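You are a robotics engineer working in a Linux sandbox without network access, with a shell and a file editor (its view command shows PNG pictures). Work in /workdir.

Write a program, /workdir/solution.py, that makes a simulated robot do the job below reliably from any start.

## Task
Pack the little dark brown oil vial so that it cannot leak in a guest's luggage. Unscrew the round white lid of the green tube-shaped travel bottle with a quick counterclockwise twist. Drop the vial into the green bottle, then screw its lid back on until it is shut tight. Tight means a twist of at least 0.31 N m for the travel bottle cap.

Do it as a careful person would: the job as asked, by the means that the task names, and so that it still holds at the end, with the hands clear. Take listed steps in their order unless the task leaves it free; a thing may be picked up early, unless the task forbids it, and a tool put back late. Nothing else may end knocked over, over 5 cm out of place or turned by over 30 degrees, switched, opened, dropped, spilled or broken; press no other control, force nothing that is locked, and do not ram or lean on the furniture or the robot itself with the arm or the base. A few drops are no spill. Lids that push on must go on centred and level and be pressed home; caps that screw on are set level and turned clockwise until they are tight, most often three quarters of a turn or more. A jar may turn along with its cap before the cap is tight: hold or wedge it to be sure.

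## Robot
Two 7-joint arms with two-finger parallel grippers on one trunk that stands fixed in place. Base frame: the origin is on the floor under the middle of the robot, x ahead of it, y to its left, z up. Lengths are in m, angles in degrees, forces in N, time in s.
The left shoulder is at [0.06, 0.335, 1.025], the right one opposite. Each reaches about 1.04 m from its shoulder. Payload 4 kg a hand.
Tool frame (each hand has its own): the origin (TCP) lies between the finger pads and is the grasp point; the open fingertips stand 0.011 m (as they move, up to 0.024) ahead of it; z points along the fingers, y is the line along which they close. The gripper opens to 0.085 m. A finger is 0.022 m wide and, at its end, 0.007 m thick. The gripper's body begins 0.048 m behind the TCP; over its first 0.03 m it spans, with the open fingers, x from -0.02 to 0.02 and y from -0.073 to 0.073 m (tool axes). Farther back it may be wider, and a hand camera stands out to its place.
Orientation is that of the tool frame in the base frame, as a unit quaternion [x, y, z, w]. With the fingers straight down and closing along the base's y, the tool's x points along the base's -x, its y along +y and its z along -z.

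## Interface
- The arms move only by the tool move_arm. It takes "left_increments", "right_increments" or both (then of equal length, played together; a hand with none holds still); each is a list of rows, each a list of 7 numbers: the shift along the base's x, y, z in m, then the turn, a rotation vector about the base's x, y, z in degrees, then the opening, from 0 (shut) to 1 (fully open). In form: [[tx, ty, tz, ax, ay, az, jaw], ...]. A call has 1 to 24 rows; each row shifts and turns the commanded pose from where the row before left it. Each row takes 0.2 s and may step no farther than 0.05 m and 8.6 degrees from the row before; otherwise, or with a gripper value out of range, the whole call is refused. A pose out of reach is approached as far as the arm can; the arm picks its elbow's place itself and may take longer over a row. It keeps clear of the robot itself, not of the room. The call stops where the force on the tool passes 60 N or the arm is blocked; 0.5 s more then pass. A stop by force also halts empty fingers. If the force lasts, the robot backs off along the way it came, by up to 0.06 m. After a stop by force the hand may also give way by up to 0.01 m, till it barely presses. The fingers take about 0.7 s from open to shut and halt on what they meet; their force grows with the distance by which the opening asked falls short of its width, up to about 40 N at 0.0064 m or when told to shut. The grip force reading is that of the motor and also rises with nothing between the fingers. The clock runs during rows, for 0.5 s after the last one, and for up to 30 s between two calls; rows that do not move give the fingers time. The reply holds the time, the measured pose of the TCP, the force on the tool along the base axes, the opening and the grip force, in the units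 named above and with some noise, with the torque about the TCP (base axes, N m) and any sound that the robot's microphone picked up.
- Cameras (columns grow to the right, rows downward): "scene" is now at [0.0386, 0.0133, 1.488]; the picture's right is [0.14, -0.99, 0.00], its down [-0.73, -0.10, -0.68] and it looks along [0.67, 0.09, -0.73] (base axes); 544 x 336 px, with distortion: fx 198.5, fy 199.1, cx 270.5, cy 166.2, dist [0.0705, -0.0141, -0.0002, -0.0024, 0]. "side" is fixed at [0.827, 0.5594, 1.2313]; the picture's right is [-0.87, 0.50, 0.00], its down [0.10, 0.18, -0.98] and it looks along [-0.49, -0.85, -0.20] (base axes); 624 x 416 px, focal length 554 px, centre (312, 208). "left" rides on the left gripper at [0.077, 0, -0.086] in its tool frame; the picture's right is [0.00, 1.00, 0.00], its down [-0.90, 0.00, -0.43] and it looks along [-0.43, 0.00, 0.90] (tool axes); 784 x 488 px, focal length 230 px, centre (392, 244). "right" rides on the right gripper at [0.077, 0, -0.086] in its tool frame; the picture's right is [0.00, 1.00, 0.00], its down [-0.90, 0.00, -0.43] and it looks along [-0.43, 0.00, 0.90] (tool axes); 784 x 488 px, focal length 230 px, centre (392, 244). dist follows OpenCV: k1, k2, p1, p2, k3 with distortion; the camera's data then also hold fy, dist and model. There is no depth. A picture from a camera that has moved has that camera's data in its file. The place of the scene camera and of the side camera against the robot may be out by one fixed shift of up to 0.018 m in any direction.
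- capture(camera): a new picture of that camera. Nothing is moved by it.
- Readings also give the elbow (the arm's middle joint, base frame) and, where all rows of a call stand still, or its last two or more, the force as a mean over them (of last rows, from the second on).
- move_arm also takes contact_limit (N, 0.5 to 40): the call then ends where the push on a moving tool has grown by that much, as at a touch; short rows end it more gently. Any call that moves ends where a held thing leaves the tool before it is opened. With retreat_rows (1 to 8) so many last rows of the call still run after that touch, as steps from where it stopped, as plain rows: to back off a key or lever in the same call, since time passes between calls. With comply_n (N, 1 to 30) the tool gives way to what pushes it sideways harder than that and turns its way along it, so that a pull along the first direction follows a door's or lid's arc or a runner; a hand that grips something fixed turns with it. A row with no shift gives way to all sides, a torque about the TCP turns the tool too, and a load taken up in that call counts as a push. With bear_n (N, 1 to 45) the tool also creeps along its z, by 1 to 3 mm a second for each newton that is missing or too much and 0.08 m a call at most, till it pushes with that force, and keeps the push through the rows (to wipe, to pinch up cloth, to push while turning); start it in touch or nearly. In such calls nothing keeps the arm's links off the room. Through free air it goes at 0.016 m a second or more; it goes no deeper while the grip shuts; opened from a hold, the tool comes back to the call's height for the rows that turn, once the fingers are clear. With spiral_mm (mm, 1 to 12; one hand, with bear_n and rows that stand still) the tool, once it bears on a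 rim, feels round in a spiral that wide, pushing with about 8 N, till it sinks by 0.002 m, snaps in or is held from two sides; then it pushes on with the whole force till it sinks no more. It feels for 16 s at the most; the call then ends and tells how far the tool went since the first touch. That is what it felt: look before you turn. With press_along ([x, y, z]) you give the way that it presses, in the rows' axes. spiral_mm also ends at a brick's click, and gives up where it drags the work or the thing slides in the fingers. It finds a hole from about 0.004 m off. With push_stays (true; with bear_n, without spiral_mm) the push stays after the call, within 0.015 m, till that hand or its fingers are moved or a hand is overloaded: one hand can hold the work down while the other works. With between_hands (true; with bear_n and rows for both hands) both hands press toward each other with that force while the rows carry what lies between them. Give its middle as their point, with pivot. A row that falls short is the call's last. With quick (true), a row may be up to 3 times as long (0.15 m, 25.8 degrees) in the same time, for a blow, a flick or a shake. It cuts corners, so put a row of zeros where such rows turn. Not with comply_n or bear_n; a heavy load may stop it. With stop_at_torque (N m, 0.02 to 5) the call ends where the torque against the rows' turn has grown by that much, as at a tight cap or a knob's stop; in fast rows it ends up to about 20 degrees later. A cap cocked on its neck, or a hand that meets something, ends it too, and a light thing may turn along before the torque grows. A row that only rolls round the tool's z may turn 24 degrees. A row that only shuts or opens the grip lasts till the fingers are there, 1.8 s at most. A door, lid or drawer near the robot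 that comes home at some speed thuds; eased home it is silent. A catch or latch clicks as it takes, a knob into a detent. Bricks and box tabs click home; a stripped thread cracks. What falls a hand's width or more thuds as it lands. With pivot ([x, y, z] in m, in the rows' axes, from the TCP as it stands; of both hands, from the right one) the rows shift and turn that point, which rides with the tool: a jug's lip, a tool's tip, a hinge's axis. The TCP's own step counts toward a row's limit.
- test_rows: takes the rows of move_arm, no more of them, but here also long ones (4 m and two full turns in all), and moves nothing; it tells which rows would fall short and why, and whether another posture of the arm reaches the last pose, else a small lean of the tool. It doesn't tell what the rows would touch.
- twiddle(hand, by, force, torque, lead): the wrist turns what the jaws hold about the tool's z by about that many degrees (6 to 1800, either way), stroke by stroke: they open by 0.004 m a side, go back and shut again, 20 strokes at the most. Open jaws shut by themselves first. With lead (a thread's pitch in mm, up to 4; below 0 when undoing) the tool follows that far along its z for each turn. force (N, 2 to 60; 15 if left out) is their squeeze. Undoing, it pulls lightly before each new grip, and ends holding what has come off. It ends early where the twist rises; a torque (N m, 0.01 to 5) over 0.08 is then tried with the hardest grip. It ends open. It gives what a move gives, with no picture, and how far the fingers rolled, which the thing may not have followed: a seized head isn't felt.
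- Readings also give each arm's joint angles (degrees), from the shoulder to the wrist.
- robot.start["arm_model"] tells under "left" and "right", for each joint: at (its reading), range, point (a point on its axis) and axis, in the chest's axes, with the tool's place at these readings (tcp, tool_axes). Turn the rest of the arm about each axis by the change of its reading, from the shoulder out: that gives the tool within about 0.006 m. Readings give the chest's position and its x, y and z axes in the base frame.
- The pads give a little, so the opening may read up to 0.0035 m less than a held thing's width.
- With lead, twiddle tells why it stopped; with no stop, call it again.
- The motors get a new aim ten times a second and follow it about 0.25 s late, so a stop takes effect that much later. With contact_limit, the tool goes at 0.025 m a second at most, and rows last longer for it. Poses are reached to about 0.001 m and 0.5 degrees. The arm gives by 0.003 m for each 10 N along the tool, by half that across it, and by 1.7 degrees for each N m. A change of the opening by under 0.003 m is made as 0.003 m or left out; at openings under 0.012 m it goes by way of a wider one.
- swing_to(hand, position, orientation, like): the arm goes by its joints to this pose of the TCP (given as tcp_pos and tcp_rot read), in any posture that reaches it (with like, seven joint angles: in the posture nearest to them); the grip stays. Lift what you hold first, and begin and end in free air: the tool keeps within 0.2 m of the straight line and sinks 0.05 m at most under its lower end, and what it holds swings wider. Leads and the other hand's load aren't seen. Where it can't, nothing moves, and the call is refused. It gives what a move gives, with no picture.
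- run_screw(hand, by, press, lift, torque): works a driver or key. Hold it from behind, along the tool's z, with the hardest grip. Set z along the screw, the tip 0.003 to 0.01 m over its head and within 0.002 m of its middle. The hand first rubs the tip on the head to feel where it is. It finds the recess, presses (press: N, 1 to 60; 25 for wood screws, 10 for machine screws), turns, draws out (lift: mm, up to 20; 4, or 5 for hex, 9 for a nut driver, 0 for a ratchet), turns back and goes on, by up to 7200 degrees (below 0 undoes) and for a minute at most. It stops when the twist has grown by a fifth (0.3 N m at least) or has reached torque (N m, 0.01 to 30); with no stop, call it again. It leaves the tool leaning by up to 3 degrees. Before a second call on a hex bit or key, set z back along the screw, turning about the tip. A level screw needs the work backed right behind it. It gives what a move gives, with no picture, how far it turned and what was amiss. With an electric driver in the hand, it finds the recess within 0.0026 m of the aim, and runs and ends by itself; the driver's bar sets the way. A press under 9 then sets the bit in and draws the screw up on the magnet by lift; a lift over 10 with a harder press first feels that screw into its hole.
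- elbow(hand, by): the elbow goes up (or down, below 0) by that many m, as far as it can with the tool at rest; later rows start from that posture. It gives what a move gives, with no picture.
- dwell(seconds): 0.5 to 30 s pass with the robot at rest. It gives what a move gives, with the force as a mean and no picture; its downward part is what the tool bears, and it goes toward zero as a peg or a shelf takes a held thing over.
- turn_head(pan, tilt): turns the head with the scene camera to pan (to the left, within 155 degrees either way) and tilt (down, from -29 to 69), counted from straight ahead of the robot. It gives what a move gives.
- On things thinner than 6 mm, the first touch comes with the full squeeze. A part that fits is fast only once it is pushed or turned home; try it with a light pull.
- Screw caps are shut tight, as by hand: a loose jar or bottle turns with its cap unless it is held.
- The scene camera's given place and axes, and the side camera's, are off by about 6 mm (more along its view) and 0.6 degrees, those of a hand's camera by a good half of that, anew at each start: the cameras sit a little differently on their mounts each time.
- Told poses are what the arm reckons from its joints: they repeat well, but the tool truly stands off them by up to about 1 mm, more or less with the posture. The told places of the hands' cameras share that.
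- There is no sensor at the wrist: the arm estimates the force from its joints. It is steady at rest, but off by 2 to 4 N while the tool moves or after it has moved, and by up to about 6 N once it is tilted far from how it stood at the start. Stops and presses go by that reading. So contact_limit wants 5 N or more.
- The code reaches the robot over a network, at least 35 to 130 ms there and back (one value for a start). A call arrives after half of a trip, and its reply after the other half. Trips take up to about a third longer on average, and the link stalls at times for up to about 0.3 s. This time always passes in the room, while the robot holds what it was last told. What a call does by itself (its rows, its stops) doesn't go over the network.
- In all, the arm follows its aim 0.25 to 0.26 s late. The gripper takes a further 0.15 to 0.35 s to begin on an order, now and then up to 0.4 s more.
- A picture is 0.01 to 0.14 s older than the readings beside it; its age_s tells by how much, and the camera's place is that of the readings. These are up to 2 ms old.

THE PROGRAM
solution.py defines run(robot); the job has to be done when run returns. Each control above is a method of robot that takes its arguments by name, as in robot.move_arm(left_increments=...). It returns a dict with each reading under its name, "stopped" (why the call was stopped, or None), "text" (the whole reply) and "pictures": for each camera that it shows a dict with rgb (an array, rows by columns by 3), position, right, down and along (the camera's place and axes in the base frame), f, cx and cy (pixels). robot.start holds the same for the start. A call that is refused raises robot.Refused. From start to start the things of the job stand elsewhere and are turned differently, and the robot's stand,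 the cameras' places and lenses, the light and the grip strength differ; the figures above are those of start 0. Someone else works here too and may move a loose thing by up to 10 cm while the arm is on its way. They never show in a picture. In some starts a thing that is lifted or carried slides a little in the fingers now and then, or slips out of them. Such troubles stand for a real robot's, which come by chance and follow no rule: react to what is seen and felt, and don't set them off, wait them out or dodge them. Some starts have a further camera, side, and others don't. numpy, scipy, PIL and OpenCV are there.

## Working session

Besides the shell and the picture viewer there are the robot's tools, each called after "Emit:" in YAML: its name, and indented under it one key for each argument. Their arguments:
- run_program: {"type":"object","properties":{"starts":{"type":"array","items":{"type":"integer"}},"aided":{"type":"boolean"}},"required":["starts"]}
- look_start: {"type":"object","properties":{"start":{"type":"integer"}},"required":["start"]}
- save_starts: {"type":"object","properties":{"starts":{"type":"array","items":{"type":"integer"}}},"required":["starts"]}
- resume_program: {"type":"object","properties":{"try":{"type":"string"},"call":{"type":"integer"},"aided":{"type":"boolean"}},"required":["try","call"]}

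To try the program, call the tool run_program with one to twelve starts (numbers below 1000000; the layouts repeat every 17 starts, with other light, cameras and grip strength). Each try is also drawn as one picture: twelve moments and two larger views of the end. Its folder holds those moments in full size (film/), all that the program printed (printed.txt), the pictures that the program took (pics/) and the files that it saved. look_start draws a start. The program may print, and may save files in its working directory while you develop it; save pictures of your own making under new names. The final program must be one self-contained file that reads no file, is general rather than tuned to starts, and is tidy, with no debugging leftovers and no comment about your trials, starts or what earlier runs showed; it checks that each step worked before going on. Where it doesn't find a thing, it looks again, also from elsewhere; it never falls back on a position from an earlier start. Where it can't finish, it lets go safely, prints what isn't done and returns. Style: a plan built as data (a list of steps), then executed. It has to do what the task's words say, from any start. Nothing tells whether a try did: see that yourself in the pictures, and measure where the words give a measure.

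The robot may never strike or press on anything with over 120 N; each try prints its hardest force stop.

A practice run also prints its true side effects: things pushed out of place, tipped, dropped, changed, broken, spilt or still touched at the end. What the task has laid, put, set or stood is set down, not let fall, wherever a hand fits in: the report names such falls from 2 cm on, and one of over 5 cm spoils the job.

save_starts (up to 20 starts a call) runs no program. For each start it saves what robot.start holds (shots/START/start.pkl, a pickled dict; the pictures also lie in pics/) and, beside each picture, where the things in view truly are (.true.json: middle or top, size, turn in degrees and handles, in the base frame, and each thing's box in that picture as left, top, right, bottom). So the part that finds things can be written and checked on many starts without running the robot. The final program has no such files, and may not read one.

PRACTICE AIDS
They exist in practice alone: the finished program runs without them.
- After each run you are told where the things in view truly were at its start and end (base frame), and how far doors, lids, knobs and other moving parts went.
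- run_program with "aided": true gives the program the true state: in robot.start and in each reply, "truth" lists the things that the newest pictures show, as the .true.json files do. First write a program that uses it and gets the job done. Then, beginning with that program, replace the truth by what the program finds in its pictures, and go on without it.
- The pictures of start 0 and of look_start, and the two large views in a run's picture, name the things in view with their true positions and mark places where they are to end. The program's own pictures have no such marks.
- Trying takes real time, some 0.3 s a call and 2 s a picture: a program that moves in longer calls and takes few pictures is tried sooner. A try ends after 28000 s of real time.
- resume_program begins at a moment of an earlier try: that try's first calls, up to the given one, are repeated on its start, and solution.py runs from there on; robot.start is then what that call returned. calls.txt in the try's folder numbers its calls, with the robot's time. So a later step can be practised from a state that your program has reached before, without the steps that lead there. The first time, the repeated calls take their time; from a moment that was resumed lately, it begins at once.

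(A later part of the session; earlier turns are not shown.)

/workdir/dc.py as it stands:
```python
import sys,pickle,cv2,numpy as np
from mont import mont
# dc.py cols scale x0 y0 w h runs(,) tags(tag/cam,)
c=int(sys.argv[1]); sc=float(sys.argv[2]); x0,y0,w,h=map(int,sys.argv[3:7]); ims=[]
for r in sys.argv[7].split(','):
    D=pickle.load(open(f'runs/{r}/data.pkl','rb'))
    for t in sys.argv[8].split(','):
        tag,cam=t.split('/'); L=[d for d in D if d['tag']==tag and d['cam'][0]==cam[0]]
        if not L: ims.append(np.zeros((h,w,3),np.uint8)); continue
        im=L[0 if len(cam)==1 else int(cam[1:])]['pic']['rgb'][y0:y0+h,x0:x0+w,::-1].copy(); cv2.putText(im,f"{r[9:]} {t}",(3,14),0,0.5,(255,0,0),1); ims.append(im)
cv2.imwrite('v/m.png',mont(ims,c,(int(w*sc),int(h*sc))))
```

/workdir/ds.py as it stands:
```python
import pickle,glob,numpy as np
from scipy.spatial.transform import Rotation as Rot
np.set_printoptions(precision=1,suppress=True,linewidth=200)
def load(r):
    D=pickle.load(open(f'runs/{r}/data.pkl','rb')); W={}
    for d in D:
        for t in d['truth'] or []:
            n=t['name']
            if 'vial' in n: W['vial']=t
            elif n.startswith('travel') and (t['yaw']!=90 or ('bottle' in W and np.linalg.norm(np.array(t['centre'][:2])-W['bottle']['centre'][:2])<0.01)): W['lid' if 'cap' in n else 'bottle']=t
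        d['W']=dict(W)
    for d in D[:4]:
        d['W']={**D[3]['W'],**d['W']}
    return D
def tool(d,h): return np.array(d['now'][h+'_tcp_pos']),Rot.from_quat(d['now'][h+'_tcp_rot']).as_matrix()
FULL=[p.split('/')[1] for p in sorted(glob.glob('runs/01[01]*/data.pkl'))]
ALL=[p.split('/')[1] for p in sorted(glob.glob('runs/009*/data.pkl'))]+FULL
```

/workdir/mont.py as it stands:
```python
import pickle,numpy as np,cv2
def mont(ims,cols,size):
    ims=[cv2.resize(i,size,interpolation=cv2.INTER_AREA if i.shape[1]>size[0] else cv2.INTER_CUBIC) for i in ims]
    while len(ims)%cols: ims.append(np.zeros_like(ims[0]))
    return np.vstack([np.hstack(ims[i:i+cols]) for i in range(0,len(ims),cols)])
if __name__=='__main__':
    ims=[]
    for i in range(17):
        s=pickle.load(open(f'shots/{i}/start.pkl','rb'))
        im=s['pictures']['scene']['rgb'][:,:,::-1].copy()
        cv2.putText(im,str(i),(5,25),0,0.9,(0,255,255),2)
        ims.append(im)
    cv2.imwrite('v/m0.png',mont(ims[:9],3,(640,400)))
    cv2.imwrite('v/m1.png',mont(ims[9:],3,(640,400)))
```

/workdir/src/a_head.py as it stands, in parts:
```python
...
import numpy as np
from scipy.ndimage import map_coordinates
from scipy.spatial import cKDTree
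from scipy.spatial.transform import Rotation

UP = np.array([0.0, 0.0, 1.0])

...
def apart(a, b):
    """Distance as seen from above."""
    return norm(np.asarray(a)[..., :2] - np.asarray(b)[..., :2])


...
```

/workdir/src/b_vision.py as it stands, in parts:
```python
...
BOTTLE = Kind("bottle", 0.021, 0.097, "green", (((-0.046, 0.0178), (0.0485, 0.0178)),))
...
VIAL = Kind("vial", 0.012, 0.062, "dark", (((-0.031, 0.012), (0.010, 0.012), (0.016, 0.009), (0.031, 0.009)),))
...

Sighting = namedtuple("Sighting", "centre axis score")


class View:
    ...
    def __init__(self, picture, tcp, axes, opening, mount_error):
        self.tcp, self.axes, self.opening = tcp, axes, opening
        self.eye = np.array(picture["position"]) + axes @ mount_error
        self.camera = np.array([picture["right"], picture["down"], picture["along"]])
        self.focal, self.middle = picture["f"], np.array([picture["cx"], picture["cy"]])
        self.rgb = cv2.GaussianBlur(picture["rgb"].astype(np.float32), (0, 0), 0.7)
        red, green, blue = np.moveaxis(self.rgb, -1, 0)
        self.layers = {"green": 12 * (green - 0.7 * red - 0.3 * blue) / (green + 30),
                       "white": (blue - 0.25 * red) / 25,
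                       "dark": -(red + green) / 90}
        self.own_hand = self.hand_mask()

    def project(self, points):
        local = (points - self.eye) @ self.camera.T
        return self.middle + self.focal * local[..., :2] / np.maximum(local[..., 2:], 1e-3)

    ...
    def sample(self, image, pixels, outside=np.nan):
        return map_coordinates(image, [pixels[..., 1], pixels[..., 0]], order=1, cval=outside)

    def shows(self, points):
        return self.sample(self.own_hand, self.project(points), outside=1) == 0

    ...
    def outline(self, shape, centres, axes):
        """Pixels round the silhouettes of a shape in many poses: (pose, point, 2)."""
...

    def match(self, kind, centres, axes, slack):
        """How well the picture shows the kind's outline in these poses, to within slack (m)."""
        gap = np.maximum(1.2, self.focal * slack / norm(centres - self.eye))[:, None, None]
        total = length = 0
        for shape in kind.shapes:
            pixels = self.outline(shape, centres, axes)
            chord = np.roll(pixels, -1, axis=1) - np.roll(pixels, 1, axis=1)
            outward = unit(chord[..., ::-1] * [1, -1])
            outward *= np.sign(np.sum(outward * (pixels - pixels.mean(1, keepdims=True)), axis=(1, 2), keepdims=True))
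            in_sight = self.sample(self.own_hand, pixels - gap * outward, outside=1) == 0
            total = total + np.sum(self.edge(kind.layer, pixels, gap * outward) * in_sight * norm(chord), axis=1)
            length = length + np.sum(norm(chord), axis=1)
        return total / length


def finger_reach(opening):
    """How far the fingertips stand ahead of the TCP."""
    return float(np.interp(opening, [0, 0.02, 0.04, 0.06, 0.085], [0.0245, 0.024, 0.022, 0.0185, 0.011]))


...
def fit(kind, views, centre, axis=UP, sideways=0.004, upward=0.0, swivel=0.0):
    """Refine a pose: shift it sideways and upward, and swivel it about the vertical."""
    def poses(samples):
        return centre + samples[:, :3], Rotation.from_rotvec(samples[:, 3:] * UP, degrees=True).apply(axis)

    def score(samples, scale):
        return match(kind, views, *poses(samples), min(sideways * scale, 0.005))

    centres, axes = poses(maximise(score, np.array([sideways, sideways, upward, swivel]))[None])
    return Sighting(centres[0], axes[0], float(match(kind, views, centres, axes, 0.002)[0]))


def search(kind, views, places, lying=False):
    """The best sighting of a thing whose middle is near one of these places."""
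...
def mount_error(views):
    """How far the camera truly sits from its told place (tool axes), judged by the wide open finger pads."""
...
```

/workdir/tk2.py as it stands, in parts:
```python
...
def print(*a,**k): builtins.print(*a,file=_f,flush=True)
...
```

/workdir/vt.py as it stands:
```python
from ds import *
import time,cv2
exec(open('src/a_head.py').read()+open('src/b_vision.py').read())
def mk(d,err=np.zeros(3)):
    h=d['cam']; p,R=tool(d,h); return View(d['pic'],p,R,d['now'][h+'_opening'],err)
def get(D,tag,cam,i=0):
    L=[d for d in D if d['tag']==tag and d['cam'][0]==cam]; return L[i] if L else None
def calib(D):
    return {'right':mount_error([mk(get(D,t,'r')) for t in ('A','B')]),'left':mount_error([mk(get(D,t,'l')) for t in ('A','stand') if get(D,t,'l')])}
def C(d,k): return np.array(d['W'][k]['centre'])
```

```bash
cd /workdir && python - <<'E'
s=open('src/b_vision.py').read()
s=s.replace('12 * (green - 0.7 * red - 0.3 * blue) / (green + 30)','12 * (green - np.maximum(0.7 * red + 0.3 * blue, blue)) / (green + 30)')
s=s.replace('''def finger_reach''','''    def bare_top(self, on_top):
        """Mask of the pixels that show the bare counter, of whose top these points are a sample."""
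        red, green, blue = np.moveaxis(self.rgb, -1, 0)
        tint, hue = (red - blue) / (red + 1), (green - blue) / np.maximum(red - blue, 1)
        pixels = self.project(on_top[self.shows(on_top)])
        usual_green, usual_tint, usual_hue = (np.median(self.sample(image, pixels)) for image in (green, tint, hue))
        bare = (green > 0.62 * usual_green) & (tint > 0.35 * usual_tint) & (hue > min(usual_hue, 0.6) - 0.2) & (hue < 1.1)
        return cv2.erode((bare & (self.own_hand == 0)).astype(np.uint8), np.ones((3, 3)))


def finger_reach''').replace('''total / length


    def''','''total / length

    def''')
s+='''class Counter:
    """Map of the counter top: how far it extends, and what stands on it besides the job's things."""
    CELL = 0.005
    CORNER = np.array([0.3, -0.7])

    def __init__(self, views, top):
        self.cells = np.stack(np.meshgrid(np.arange(self.CORNER[0], 1.0, self.CELL),
                                          np.arange(self.CORNER[1], 0.7, self.CELL), top, indexing="ij"), -1)[:, :, 0]
        middle = self.cells[apart(self.cells, (0.68, 0.0)) < 0.16]
        masks = [view.bare_top(middle) for view in views]
        self.heights = np.arange(0, 0.13, 0.01)
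        levels = self.cells + self.heights[:, None, None, None] * UP
        self.empty = np.any([view.sample(mask, view.project(levels), 0) for view, mask in zip(views, masks)], axis=0)
        solid = cv2.morphologyEx(self.empty[0].astype(np.uint8), cv2.MORPH_OPEN, np.ones((7, 7)))
        patch = max(cv2.findContours(solid, cv2.RETR_EXTERNAL, cv2.CHAIN_APPROX_SIMPLE)[0], key=cv2.contourArea)
        extent = cv2.fillConvexPoly(np.zeros_like(solid), cv2.convexHull(patch), 1)
        self.inland = cv2.distanceTransform(extent, cv2.DIST_L2, 5) * self.CELL
        self.filled = levels[np.cumprod(~self.empty, axis=0).astype(bool) & (self.inland > 0.012)]


'''
open('src/b_vision.py','w').write(s)
E
cat > t6.py <<'E'
from vt import *
from mont import mont
ims=[]
for r in ALL:
    D=load(r); E={'right':mount_error([mk(get(D,t,'r')) for t in 'AB']),'left':mount_error([mk(get(D,'A','l'))])}
    V=[mk(d,E[d['cam']]) for d in (get(D,'A','l'),get(D,'A','r'),get(D,'B','r'))]; t0=time.time()
    c=Counter(V,0.86); H=np.cumprod(~c.empty,axis=0).sum(0)
    im=cv2.applyColorMap((H*19).astype(np.uint8),cv2.COLORMAP_JET); im[H==0]=200; im[c.inland==0]//=3
    im=cv2.resize(im[::-1,::-1],None,fx=1.6,fy=1.6,interpolation=cv2.INTER_NEAREST); cv2.putText(im,r[9:],(5,20),0,0.7,(255,255,255),2); ims.append(im)
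print(time.time()-t0)
cv2.imwrite('v/m.png',mont(ims,4,(448,224)))
E
python t6.py
```

```text
0.08891558647155762
```

View /workdir/v/m.png

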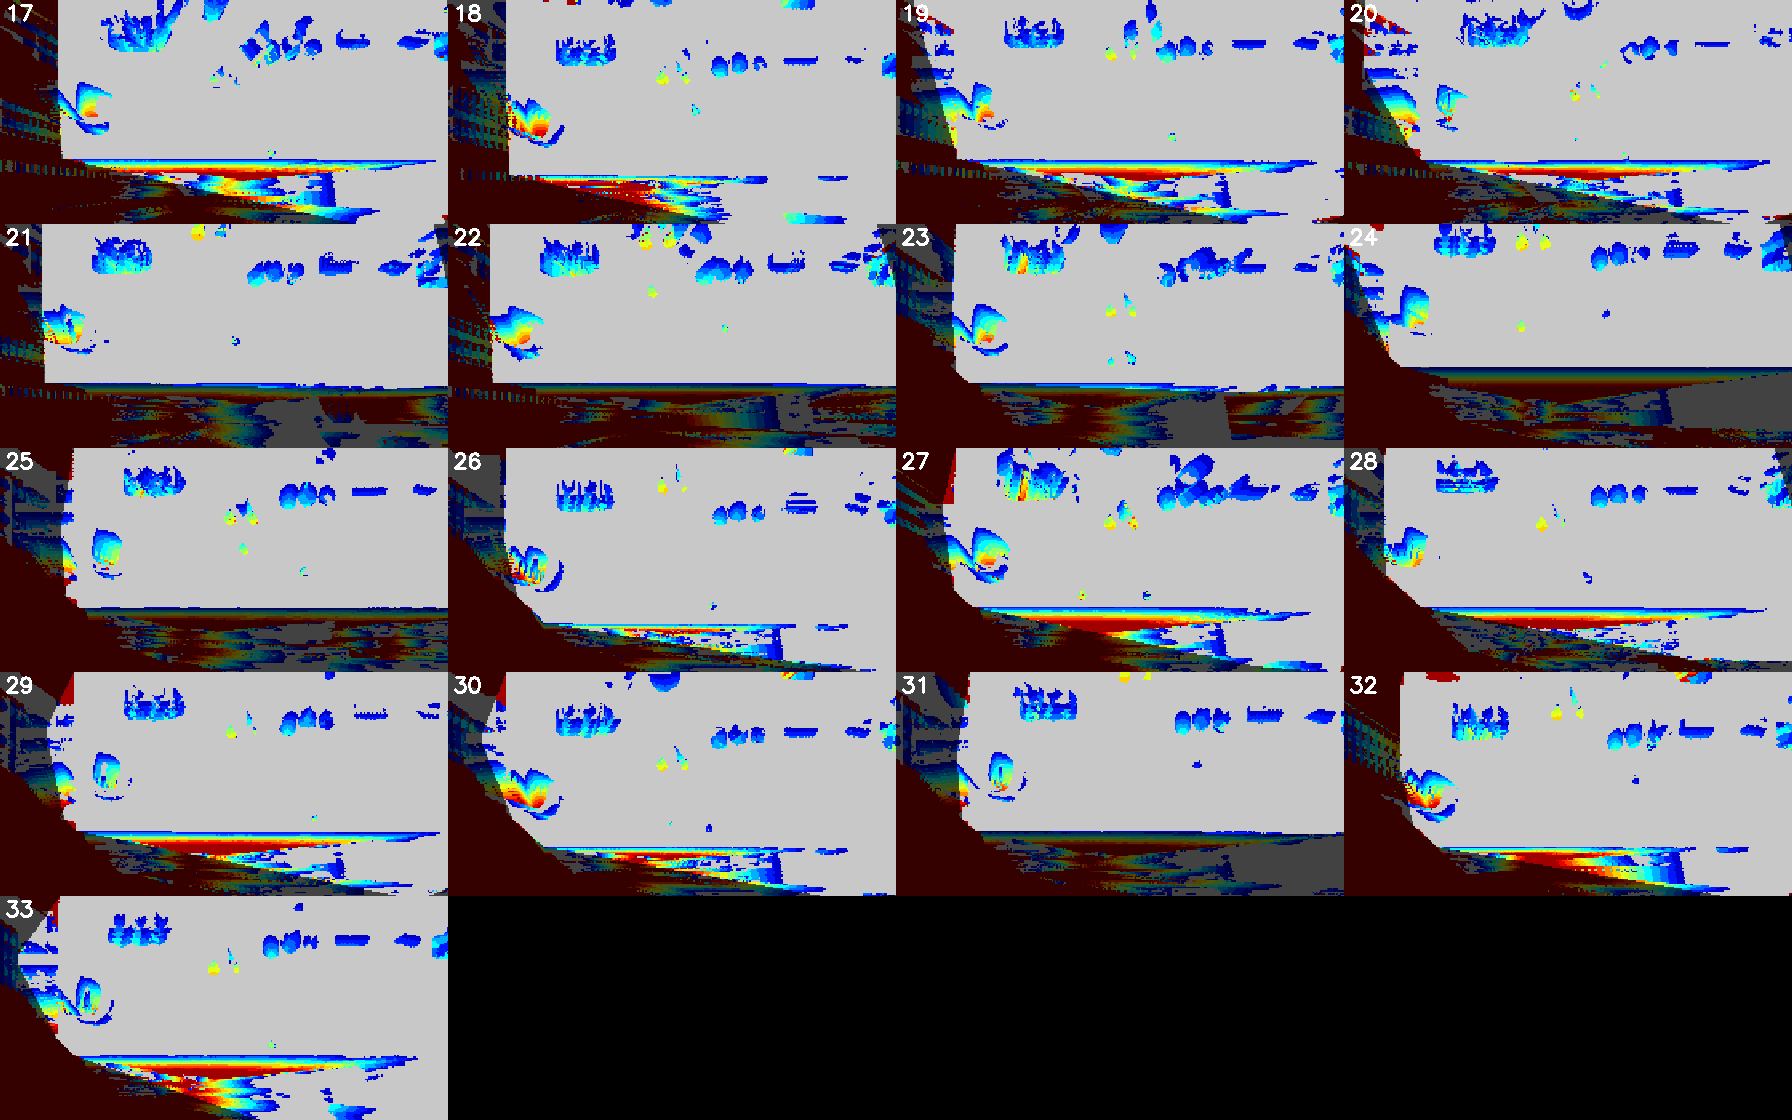

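```bash
cd /workdir && python - <<'E'
s=open('src/b_vision.py').read()
s=s.replace('''        self.empty = np.any([view.sample(mask, view.project(levels), 0) for view, mask in zip(views, masks)], axis=0)
''','''        bare = sum(view.sample(mask, view.project(levels), 0) for view, mask in zip(views, masks))
        seen = sum(view.shows(levels) for view in views)
        self.empty = 2 * bare >= np.maximum(seen, 1)
''')
s=s.replace("(green > 0.62 * usual_green)","(green > 0.68 * usual_green)")
open('src/b_vision.py','w').write(s)
s=open('t6.py').read()
s=s.replace("cv2.putText","""[cv2.circle(im,(int((0.7-t['centre'][1])*320),int((1.0-t['centre'][0])*320)),int(t['size'][0]*160),(0,0,0),1) for t in {str(t['centre']):t for d in D[:4] for t in d['truth'] if t['name'] in('travel bottle','smoke alarm','lavender oil vial')}.values()]; cv2.putText""")
open('t6.py','w').write(s)
E
python t6.py
```

```text
0.18355584144592285
```

View /workdir/v/m.png

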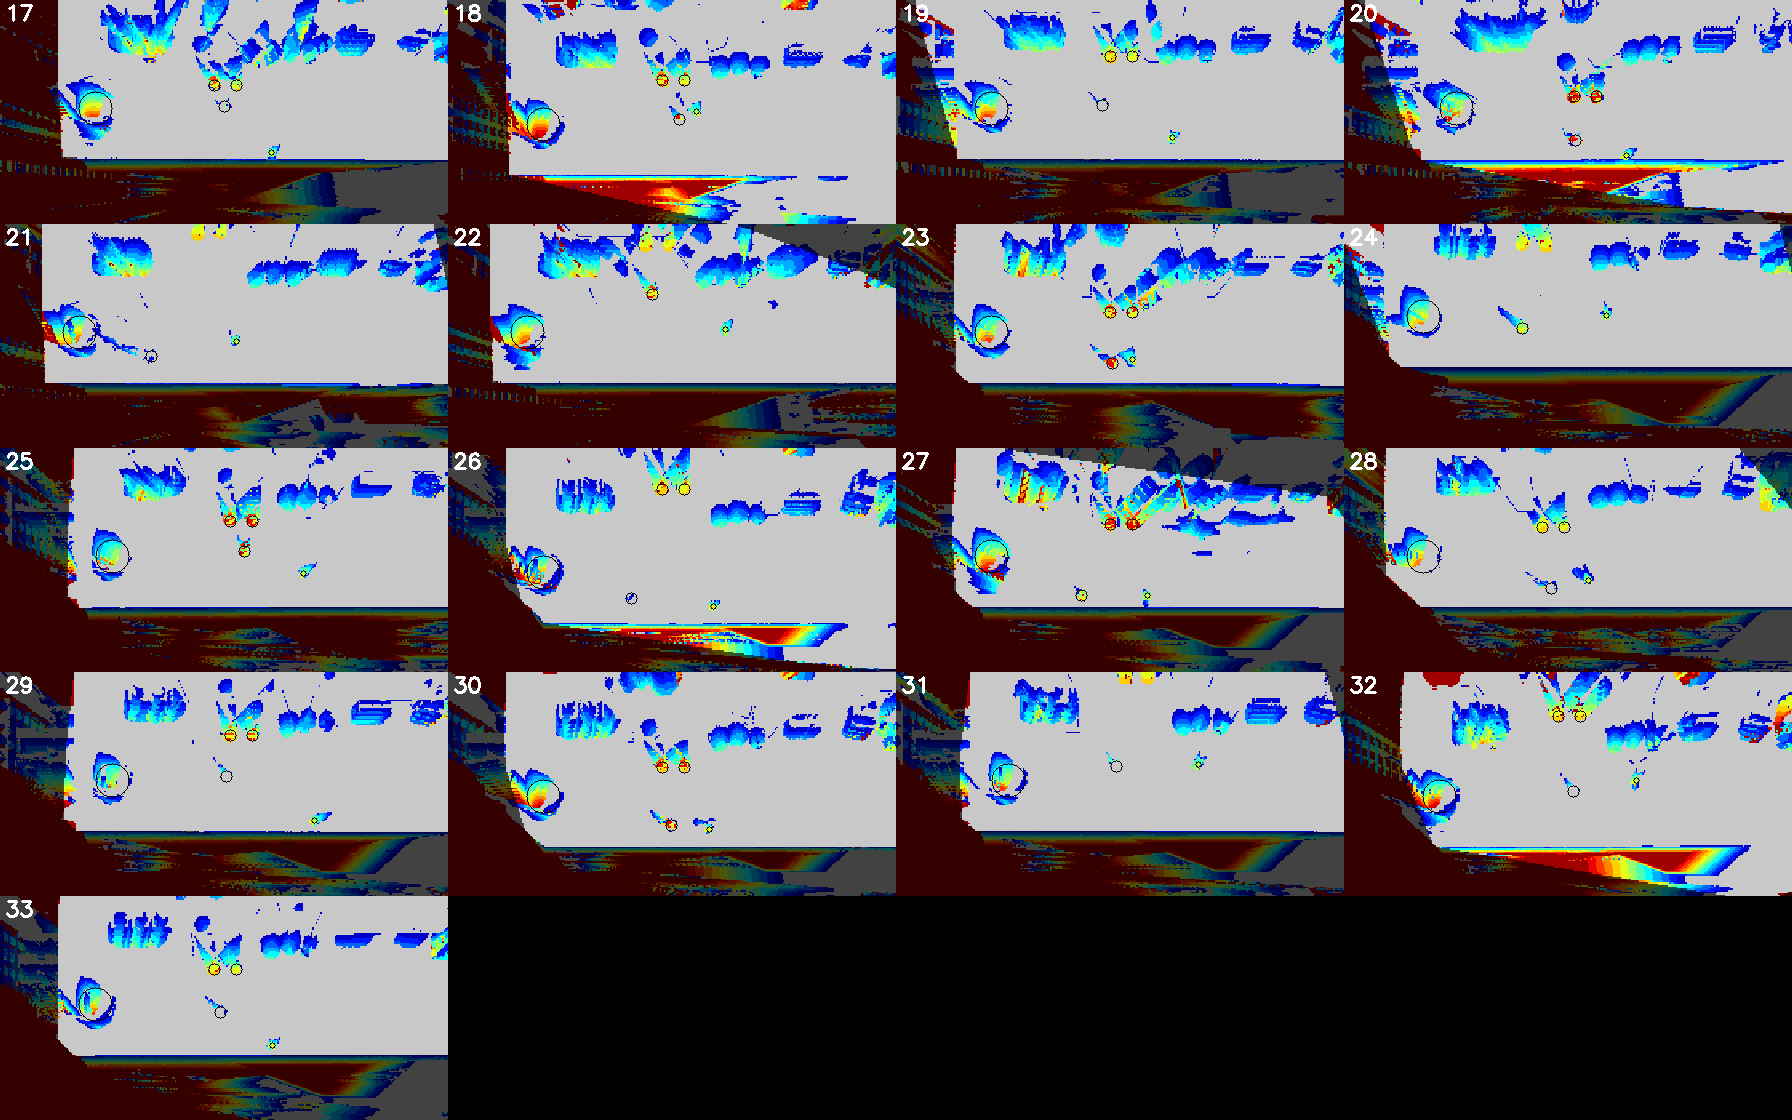

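```bash
cd /workdir && python - <<'E'
s=open('src/b_vision.py').read()
a=s.index('class Counter')
s=s[:a]+'''class Counter:
    """The counter top: its height, its front edge, and the clutter that stands on it."""

    def __init__(self, views, top):
        self.views, self.top = views, top
        self.xs, self.ys = np.arange(0.3, 0.95, 0.005), np.arange(-0.65, 0.55, 0.005)
        self.cells = np.stack(np.meshgrid(self.xs, self.ys, 0.0, indexing="ij"), -1)[:, :, 0]
        middle = self.cells[apart(self.cells, (0.68, 0.0)) < 0.16] + top * UP
        self.bare = [view.bare_top(middle) for view in views]
        ahead = np.abs(self.ys) < 0.25
        step = np.cumsum(self.empty(self.cells[:, ahead] + top * UP), axis=0)
        step = step[20:] - 2 * step[10:-10] + step[:-20]
        self.slope, self.front = theilslopes(self.xs[10 + np.argmax(step, axis=0)], self.ys[ahead])[:2]
        self.clutter = np.zeros((0, 3))

    def empty(self, points, screens=()):
        """Whether most views see the bare top through these points; a view screened by a thing has no say."""
        bare = seen = 0
        for view, mask in zip(self.views, self.bare):
            screened = view.own_hand.copy()
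            for thing in screens:
                cv2.fillConvexPoly(screened, view.silhouette(thing, 0.008), 1)
            pixels = view.project(points)
            in_sight = view.sample(screened, pixels, outside=1) == 0
            bare, seen = bare + in_sight * view.sample(mask, pixels, outside=0), seen + in_sight
        return 2 * bare >= np.maximum(seen, 1)

    def map_clutter(self, things):
        """Collect points all over whatever stands on the top besides these things."""
        levels = self.cells + (self.top + np.arange(0, 0.13, 0.01))[:, None, None, None] * UP
        filled = np.cumprod(~self.empty(levels, things), axis=0).astype(bool)
        feet = filled[0] & (self.inland(self.cells) > 0.02)
        for thing in things:
            feet &= apart(self.cells, thing.centre) > 0.045
        self.clutter = levels[filled & binary_opening(feet, np.ones((3, 3)))]

    def inland(self, points):
        """How far behind the front edge these points lie."""
        return points[..., 0] - self.front - self.slope * points[..., 1]

    def places(self, height):
        return self.cells[self.inland(self.cells) > 0] + (self.top + height) * UP


'''
s=s.replace('''Sighting = namedtuple("Sighting", "centre axis score")
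''','''Thing = namedtuple("Thing", "kind centre axis score")
''').replace("return Sighting(centres[0]","return Thing(kind, centres[0]")
s=s.replace('''    def match(self, kind, centres''','''    def silhouette(self, thing, margin):
        half, radius = thing.kind.height / 2 + margin, thing.kind.radius + margin
        pixels = self.outline(((-half, radius), (half, radius)), thing.centre[None], thing.axis[None])
        return cv2.convexHull(np.clip(pixels[0], -5000, 5000).astype(np.int32))

    def match(self, kind, centres''')
open('src/b_vision.py','w').write(s)
s=open('src/a_head.py').read()
s=s.replace("import map_coordinates","import binary_opening, map_coordinates").replace("import Rotation\n","import Rotation\nfrom scipy.stats import theilslopes\n")
open('src/a_head.py','w').write(s)
E
cat > t6.py <<'E'
from vt import *
from mont import mont
ims=[]
for r in ALL:
    D=load(r); E={'right':mount_error([mk(get(D,t,'r')) for t in 'AB']),'left':mount_error([mk(get(D,'A','l'))])}
    V=[mk(d,E[d['cam']]) for d in (get(D,'A','l'),get(D,'A','r'),get(D,'B','r'))]; t0=time.time()
    c=Counter(V,0.86); s=f"{r[9:]} edge {c.front:.3f} {c.slope:.3f}"; d=D[0]; T=[]
    for k in (BOTTLE,VIAL):
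        P=c.places(k.height/2); g=search(k,V,P); f=search(k,V,P[apart(P,C(d,k.name))>0.04]); T.append(g)
        s+=f" | {(g.centre-C(d,k.name))[:2]*1000} {g.score:.2f} false {f.score:.2f} {(f.centre[:2]*100).round()}"
    print(s); c.map_clutter(T)
    im=np.full((130*2,240*2,3),200,np.uint8); px=lambda p:(int((0.55-p[1])*400),int((0.95-p[0])*400))
    for p in c.clutter: cv2.circle(im,px(p),1,[int(x) for x in cv2.applyColorMap(np.uint8([[(p[2]-0.86)*1900+19]]),cv2.COLORMAP_JET)[0,0]],-1)
    cv2.line(im,px((c.front+0.5*c.slope,0.5)),px((c.front-0.6*c.slope,-0.6)),(0,0,0),1)
    [cv2.circle(im,px(t['centre']),int(t['size'][0]*200),(0,0,0),1) for t in {str(t['centre']):t for d in D[:4] for t in d['truth'] if t['name'] in('travel bottle','smoke alarm','lavender oil vial')}.values()]
    cv2.putText(im,r[9:],(5,20),0,0.7,(255,255,255),2); ims.append(im[:215])
print(time.time()-t0)
cv2.imwrite('v/m.png',mont(ims,4,(420,188)))
E
python t6.py
```

```text
17 edge 0.500 0.000 | [2.1 0.6] 0.44 false 0.23 [74. -4.] | [ 1.4 -1.7] 0.53 false 0.25 [87. 19.]
18 edge 0.450 0.000 | [0.4 1.3] 0.40 false 0.33 [75. -4.] | [-2.4 -1.8] 0.60 false 0.19 [52. 52.]
19 edge 0.500 0.000 | [-0.3  1.2] 0.42 false 0.29 [82. -4.] | [-2.6 -0.5] 0.58 false 0.22 [89. 52.]
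20 edge 0.495 -0.014 | [-1.8  5.9] 0.31 false 0.24 [70. -8.] | [ 1.3 -3.4] 0.51 false 0.18 [86. 26.]
21 edge 0.500 0.000 | [-2.3 -3. ] 0.33 false 0.20 [59. 25.] | [-0.3 -0.1] 0.62 false 0.22 [ 82. -32.]
22 edge 0.500 0.000 | [ 4.3 -0. ] 0.43 false 0.26 [94.  1.] | [-2.6 -1. ] 0.61 false 0.24 [93. -0.]
23 edge 0.500 0.000 | [-0.9  0.8] 0.31 false 0.18 [54.  7.] | [-0.8  0.1] 0.54 false 0.20 [87. 19.]
24 edge 0.550 0.000 | [4.4 0.9] 0.37 false 0.36 [94.  7.] | [-0.4 -1.7] 0.66 false 0.21 [92. 14.]
25 edge 0.500 0.000 | [2.4 2.1] 0.41 false 0.28 [77. -9.] | [ 3.3 -3. ] 0.57 false 0.18 [ 82. -41.]
26 edge 0.450 0.000 | [-1.2  0.5] 0.28 false 0.21 [88. -3.] | [-1.5  0.6] 0.62 false 0.17 [75. 54.]
27 edge 0.500 0.000 | [-1.8  0.7] 0.29 false 0.14 [52. 16.] | [-2.   1.1] 0.56 false 0.22 [87. 19.]
28 edge 0.500 0.000 | [ 1.1 -0.3] 0.31 false 0.23 [76.  1.] | [0.5 0.6] 0.55 false 0.19 [ 80. -65.]
29 edge 0.500 0.000 | [ 2.1 -0.6] 0.41 false 0.31 [80. -9.] | [-3.5 -0.1] 0.55 false 0.18 [62. 47.]
30 edge 0.450 0.000 | [ 1.1 -1.2] 0.32 false 0.24 [70. -4.] | [-1.  -1.9] 0.47 false 0.17 [ 78. -38.]
31 edge 0.500 0.000 | [-0.9  0.5] 0.39 false 0.18 [67.  5.] | [-1.9  1.6] 0.64 false 0.19 [87. 28.]
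32 edge 0.450 0.000 | [1.4 0.8] 0.36 false 0.30 [86. -4.] | [1.3 1. ] 0.61 false 0.19 [ 78. -36.]
33 edge 0.500 0.000 | [ 0.8 -0.9] 0.37 false 0.27 [77. -4.] | [-0.2  0. ] 0.61 false 0.19 [ 82. -38.]
20.34842348098755
```

View /workdir/v/m.png

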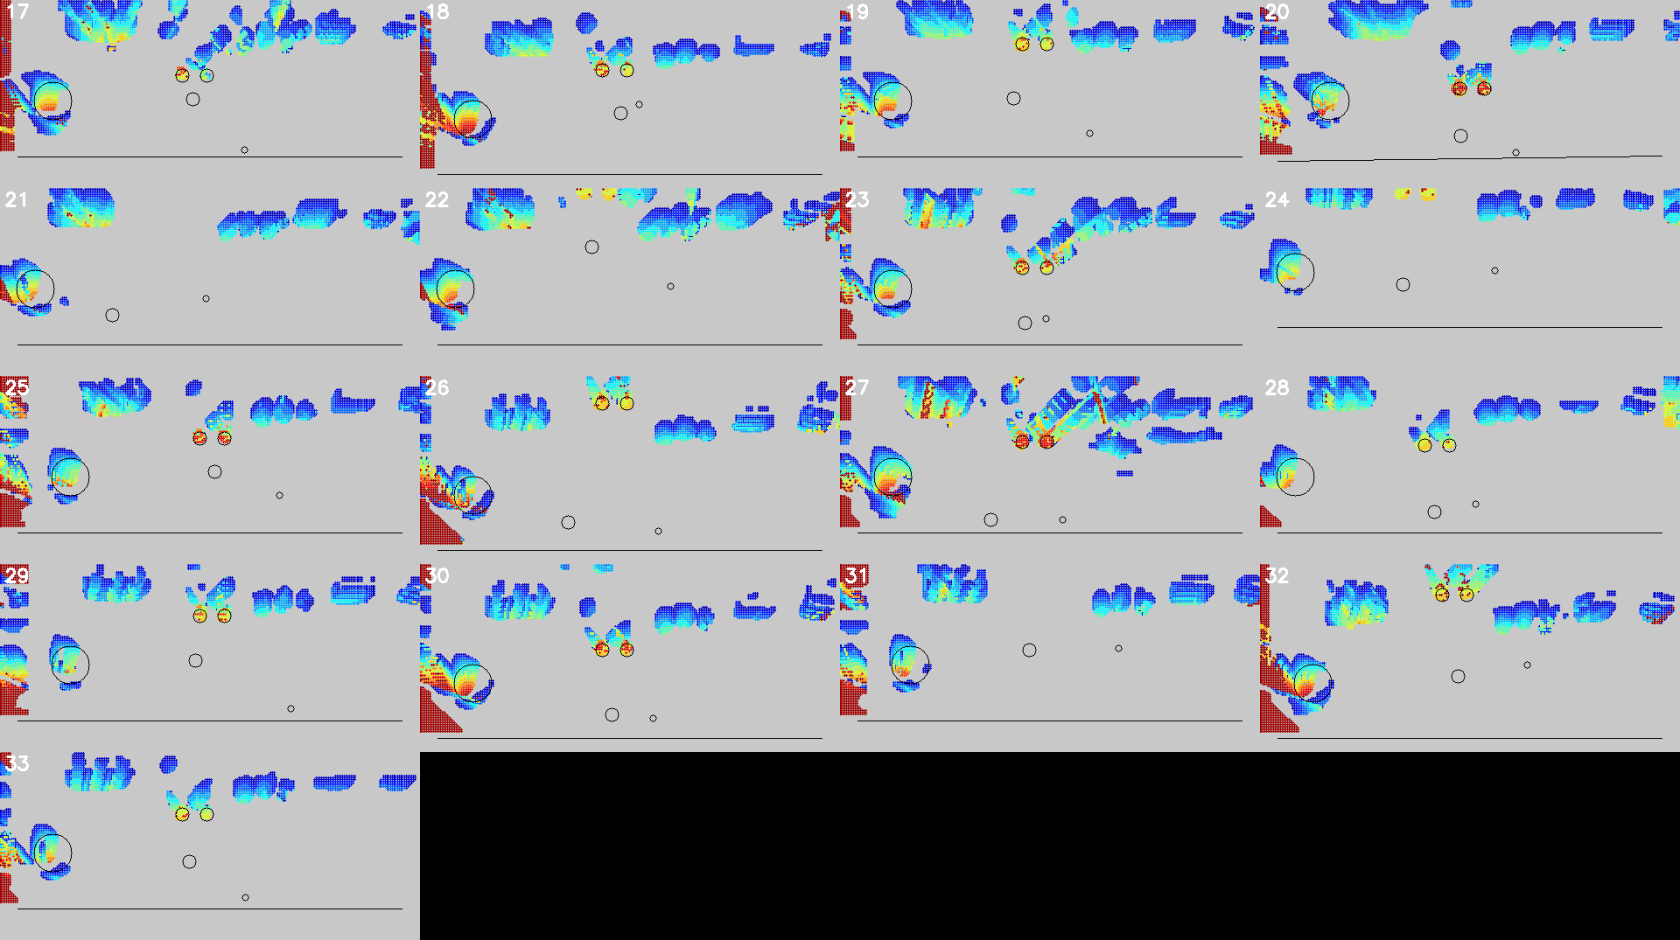

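```bash
cd /workdir && cat > t7.py <<'E'
from vt import *
for r in ALL:
    D=load(r); E={'right':mount_error([mk(get(D,t,'r')) for t in 'AB']),'left':mount_error([mk(get(D,'A','l'))])}
    V=[mk(d,E[d['cam']]) for d in (get(D,'A','l'),get(D,'A','r'),get(D,'B','r'))]; d=D[0]
    others=sorted({tuple(t['centre']) for d in D[:4] for t in d['truth'] if t['name']=='travel bottle' and t['yaw']==90},key=lambda c:c[1])
    s=r[9:]
    for c in [C(d,'bottle')]+others[:1]:
        P=np.array(c)+np.linspace(-0.03,0.01,5)[:,None]*UP
        s+=' | '+str(np.array([np.median(v.sample(v.layers['green'],v.project(P))) for v in V]))+str(np.array([v.match(BOTTLE,np.array([c]),UP[None],0.002)[0]*10 for v in V]))
    print(s,'wood',np.array([np.median(v.sample(v.layers['green'],v.project(np.array([[0.6,y,0.86] for y in np.linspace(-0.3,0,9)])))) for v in V]))
E
python t7.py
```

```text
17 | [1.8 1.4 1.8][3.3 4.3 4.1] | [0.3 0.2 0.2][0.4 2.9 1.4] wood [-1.  -1.  -0.8]
18 | [1.3 1.8 1.9][4.1 3.8 3. ] | [0.3 0.4 0.5][3.3 3.1 2.3] wood [-0.9 -0.7 -0.6]
19 | [2.  1.7 1.7][4.2 3.9 3.8] | [0.5 0.3 0.3][3.  2.4 2.8] wood [-0.8 -1.  -1. ]
20 | [1.7 1.8 1.7][3.4 1.6 2. ] | [0.4 0.5 0. ][0.7 1.6 1.3] wood [ 0.2 -0.6 -0.5]
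21 | [1.7 1.6 1.6][1.6 2.8 3.6] wood [ 0.3 -0.8 -0.7]
22 | [2.2 2.  2. ][3.7 4.  4.2] wood [-0.5 -0.5 -0.3]
23 | [2.2 1.9 1.8][3.6 2.4 1.9] | [0.8 0.6 0.3][2.6 1.9 0.1] wood [ 0.  -0.4  0.5]
24 | [1.9 nan 2. ][3.2 1.8 3.2] wood [-0.7 -0.5 -0.4]
25 | [2.2 1.9 2. ][3.8 3.8 3.7] | [ 0.2  0.5 -0.3][2.4 2.8 1.7] wood [-0.5 -0.7 -0.7]
26 | [1.5 nan 1.5][3.4 0.  2.1] | [0.2 0.1 0.1][2.3 0.9 1.8] wood [-0.3 -0.5 -0.1]
27 | [2.1 nan 2.5][3.6 0.6 1.8] | [ 0.4  0.3 -1. ][ 0.3  0.7 -2.2] wood [-0.1  0.1  0.1]
28 | [1.7 1.7 1.6][3.6 2.4 2.5] | [0.3 0.3 0.3][1.4 2.1 2.1] wood [-0.3 -0.7 -0.7]
29 | [1.5 1.6 1.8][4.2 3.3 3.7] | [-0.   0.3 -0.4][3.  2.9 1.8] wood [-1.4 -0.9 -0.9]
30 | [1.7 1.9 1.6][4.1 2.2 2.2] | [0.5 0.6 0.4][2.5 2.1 2.3] wood [-0.8 -0.5 -0.4]
31 | [1.8 1.7 1.8][4.2 2.7 3.5] wood [-0.9 -0.9 -0.9]
32 | [1.7 1.8 1.8][4.  2.9 2.6] | [ 0.3  0.3 -0.4][3.1 2.2 0.5] wood [-0.8 -0.6 -0.5]
33 | [1.8 1.8 1.8][4.4 2.9 3. ] | [0.4 0.4 0.4][2.9 2.2 1. ] wood [-0.8 -0.7 -0.5]
```

```bash
cd /workdir && cat > t8.py <<'E'
from vt import *
import dataclasses
DS={r:load(r) for r in FULL}; CAL={r:{'right':mount_error([mk(get(D,t,'r')) for t in 'AB']),'left':mount_error([mk(get(D,'A','l'))])} for r,D in DS.items()}
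for name,g,rad,lo in (('lin',lambda x:x,0.0178,-0.046),('rect.4',lambda x:3*np.maximum(x-0.4,0),0.0178,-0.046),('rect.4 .017',lambda x:3*np.maximum(x-0.4,0),0.017,-0.044),('lin .0175',lambda x:x,0.0172,-0.044)):
    K=dataclasses.replace(BOTTLE,shapes=(((lo,rad),(0.0485,rad)),)); print(name)
    for tags in ((('stand','l'),),(('near','l'),),(('open','l'),),(('dropped','l'),),(('capleft','r'),),(('open','l'),('capleft','r')),(('dropped','r'),)):
        res=[]
        for r,D in DS.items():
            L=[get(D,*t) for t in tags]
            if r=='011_start28' or L[0] is None: continue
            V=[mk(d,CAL[r][d['cam']]) for d in L]
            for v in V: v.layers['green']=g(v.layers['green'])
            f=fit(K,V,C(L[0],'bottle')+[0.003,0.002,0.0005]); res.append([*((f.centre-C(L[0],'bottle'))@tool(L[0],'left')[1]*1000)[1:],f.score*10])
        print('  ',tags,np.mean(res,0),np.std(res,0),np.min(res,0),np.max(res,0))
E
python t8.py
```

```text
lin
   (('stand', 'l'),) [-0.3 -0.7  4.2] [0.9 1.  0.3] [-1.7 -2.2  3.6] [0.9 1.6 4.5]
   (('near', 'l'),) [0.4 0.2 3.8] [1.3 4.1 0.2] [-1.9 -3.9  3.5] [ 2.5 12.1  4.1]
   (('open', 'l'),) [-0.1 -1.5  3.9] [1.7 1.1 0.2] [-2.3 -3.9  3.6] [ 2.1 -0.4  4.2]
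   (('dropped', 'l'),) [ 0.1 -1.4  3.9] [1.7 1.  0.3] [-2.2 -2.8  3.2] [2.4 0.1 4.2]
   (('capleft', 'r'),) [1.9 0.4 1.9] [1.4 1.7 1.3] [-1.  -1.3  0.1] [3.6 4.  3.7]
   (('open', 'l'), ('capleft', 'r')) [ 1.1 -1.3  2.8] [1.4 1.2 0.5] [-1.9 -3.9  2. ] [2.3 0.9 3.7]
   (('dropped', 'r'),) [-2.4  0.2  3.8] [0.9 1.2 0.5] [-4.6 -2.8  3.2] [-1.3  1.7  5. ]
rect.4
   (('stand', 'l'),) [-0.2  3.4  4.8] [0.6 3.1 0.4] [-1.4  1.1  3.8] [ 0.8 12.3  5.4]
   (('near', 'l'),) [0.  5.4 4.1] [0.6 3.8 0.4] [-0.7 -0.   3.2] [ 1.2 11.5  4.8]
   (('open', 'l'),) [ 0.  10.3  3.9] [0.5 2.  0.6] [-0.9  8.   3.1] [ 0.6 14.5  5.2]
   (('dropped', 'l'),) [-0.1  5.6  3.4] [1.1 6.2 0.7] [-1.9 -3.6  2.8] [ 2.1 14.3  5.2]
   (('capleft', 'r'),) [ 1.6 -0.9  1.7] [1.9 2.  1. ] [-1.  -5.7  0.2] [4.5 2.4 3.3]
   (('open', 'l'), ('capleft', 'r')) [0.4 1.5 2.4] [1.9 4.3 0.6] [-2.2 -1.9  1.7] [ 4.1 11.3  3.9]
   (('dropped', 'r'),) [-2.8  0.5  2.3] [1.  1.9 1.2] [-5.3 -3.7  1.1] [-1.7  2.9  4.9]
rect.4 .017
   (('stand', 'l'),) [-0.2 -1.1  5. ] [0.6 1.2 0.4] [-1.3 -2.9  4. ] [0.8 1.  5.5]
   (('near', 'l'),) [-0.1  0.6  4.2] [0.4 2.2 0.4] [-0.6 -1.7  3.3] [0.4 4.8 4.9]
   (('open', 'l'),) [0.1 6.6 4.2] [0.8 3.6 0.9] [-1.9  0.1  3.3] [ 1.1 13.2  6.1]
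   (('dropped', 'l'),) [0.2 2.4 3.8] [1.  4.2 0.8] [-2.  -3.5  2.6] [1.5 9.6 5.2]
   (('capleft', 'r'),) [ 1.9 -0.4  1.9] [2.2 3.1 1.1] [-3.5 -8.7  0.1] [5.1 3.2 3.3]
   (('open', 'l'), ('capleft', 'r')) [0.6 2.4 2.7] [1.3 3.7 0.6] [-1.9 -2.1  2.1] [3.4 9.  4.2]
   (('dropped', 'r'),) [-2.4 -0.2  2.8] [1.  1.2 1.3] [-4.4 -3.2  1.1] [-1.   1.3  5.2]
lin .0175
   (('stand', 'l'),) [-0.3 -3.5  4.1] [0.9 1.  0.2] [-1.7 -5.2  3.8] [ 1.  -1.1  4.5]
   (('near', 'l'),) [ 0.1 -3.2  3.8] [1.1 1.1 0.1] [-2.1 -5.5  3.6] [ 1.5 -2.1  4. ]
   (('open', 'l'),) [-0.4 -1.1  4. ] [1.6 2.7 0.3] [-2.1 -4.4  3.5] [2.2 4.9 4.5]
   (('dropped', 'l'),) [-0.7 -1.6  3.9] [1.3 2.1 0.4] [-2.1 -3.9  3.3] [1.8 4.  4.6]
   (('capleft', 'r'),) [2.7 2.  1.9] [1.5 2.  1.2] [ 0.4 -0.9  0.1] [5.2 5.1 3.7]
   (('open', 'l'), ('capleft', 'r')) [1.  0.6 2.8] [1.3 3.  0.4] [-1.5 -4.2  2. ] [3.4 5.3 3.6]
   (('dropped', 'r'),) [-1.4 -0.3  3.7] [0.7 1.2 0.4] [-2.4 -3.   3.3] [-0.1  1.5  4.7]
```

```bash
cd /workdir && cat > t8.py <<'E'
from vt import *
import dataclasses
DS={r:load(r) for r in FULL}; CAL={r:{'right':mount_error([mk(get(D,t,'r')) for t in 'AB']),'left':mount_error([mk(get(D,'A','l'))])} for r,D in DS.items()}
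for name,g,sh in (('neck.0178',lambda x:2*x,((0.036,0.0178),(0.0485,0.0178))),('neck.0172',lambda x:2*x,((0.036,0.0172),(0.0485,0.0172))),('disc.0175',lambda x:2*x,((0.0485,0.0175),(0.0485,0.0175)))):
    K=dataclasses.replace(BOTTLE,shapes=(sh,)); print(name)
    for tags in ((('open','l'),),(('dropped','l'),),(('dropped','r'),),(('dropped','l'),('dropped','r')),(('capleft','r'),)):
        res=[]
        for r,D in DS.items():
            L=[get(D,*t) for t in tags]
            if r=='011_start28' or L[0] is None: continue
            V=[mk(d,CAL[r][d['cam']]) for d in L]
            for v in V: v.layers['green']=g(v.layers['green'])
            f=fit(K,V,C(L[0],'bottle')*[1,1,0]+[0.003,0.002,0.9085]); res.append([*((f.centre-C(L[0],'bottle'))@tool(L[0],'left')[1]*1000)[1:],f.score*10])
        print('  ',tags,np.mean(res,0),np.std(res,0),np.min(res,0),np.max(res,0))
E
python t8.py; python dc.py 5 3 330 200 124 130 011_start26,011_start27,011_start30,011_start31,011_start33 dropped/r
```

```text
neck.0178
   (('open', 'l'),) [-0.6  2.2  4.7] [0.8 1.6 0.6] [-1.8 -1.3  3.4] [0.8 4.2 5.7]
   (('dropped', 'l'),) [-0.4  2.2  5.4] [0.5 1.4 0.7] [-1.2 -0.4  3.8] [0.7 4.4 6. ]
   (('dropped', 'r'),) [-1.8  0.2  4.5] [1.  1.2 0.8] [-4.2 -2.5  3.7] [-0.8  2.1  6.5]
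   (('dropped', 'l'), ('dropped', 'r')) [-1.2  0.8  4.5] [0.6 1.4 0.6] [-2.2 -2.4  3.6] [-0.2  2.8  5.4]
   (('capleft', 'r'),) [0.5 2.4 1.7] [1.5 1.7 1.8] [-1.3 -0.4  0. ] [2.8 5.2 4.6]
neck.0172
   (('open', 'l'),) [-0.   3.1  5.2] [0.4 1.7 0.6] [-0.6 -1.   3.7] [0.8 5.7 6. ]
   (('dropped', 'l'),) [0.  3.2 6.1] [0.6 1.2 0.4] [-0.8  1.1  5.3] [0.9 5.1 6.8]
   (('dropped', 'r'),) [-1.1 -0.2  4.4] [1.  1.2 0.6] [-3.1 -3.   3.7] [0.7 0.9 6. ]
   (('dropped', 'l'), ('dropped', 'r')) [-0.5  0.6  4.6] [0.7 1.2 0.7] [-1.6 -1.9  3.5] [1.3 2.5 5.4]
   (('capleft', 'r'),) [0.6 2.2 2. ] [2.4 2.9 2.2] [-1.3 -2.5  0. ] [6.6 8.5 5.6]
disc.0175
   (('open', 'l'),) [-0.2  1.3  3.8] [1.  1.7 0.5] [-1.4 -2.2  2.9] [2.  3.8 4.5]
   (('dropped', 'l'),) [-0.   1.4  4. ] [0.7 1.4 0.5] [-1.  -0.8  3. ] [1.7 3.9 5. ]
   (('dropped', 'r'),) [-0.3 -0.5  4.6] [0.9 1.1 0.6] [-2.3 -2.6  3.6] [0.6 1.  6.2]
   (('dropped', 'l'), ('dropped', 'r')) [-0.2 -0.1  4.3] [0.8 1.  0.6] [-1.6 -1.9  3.4] [1.  1.6 5.2]
   (('capleft', 'r'),) [0.2 2.1 1.8] [2.4 2.8 2. ] [-1.8 -2.6  0. ] [6.5 8.5 4.9]
```

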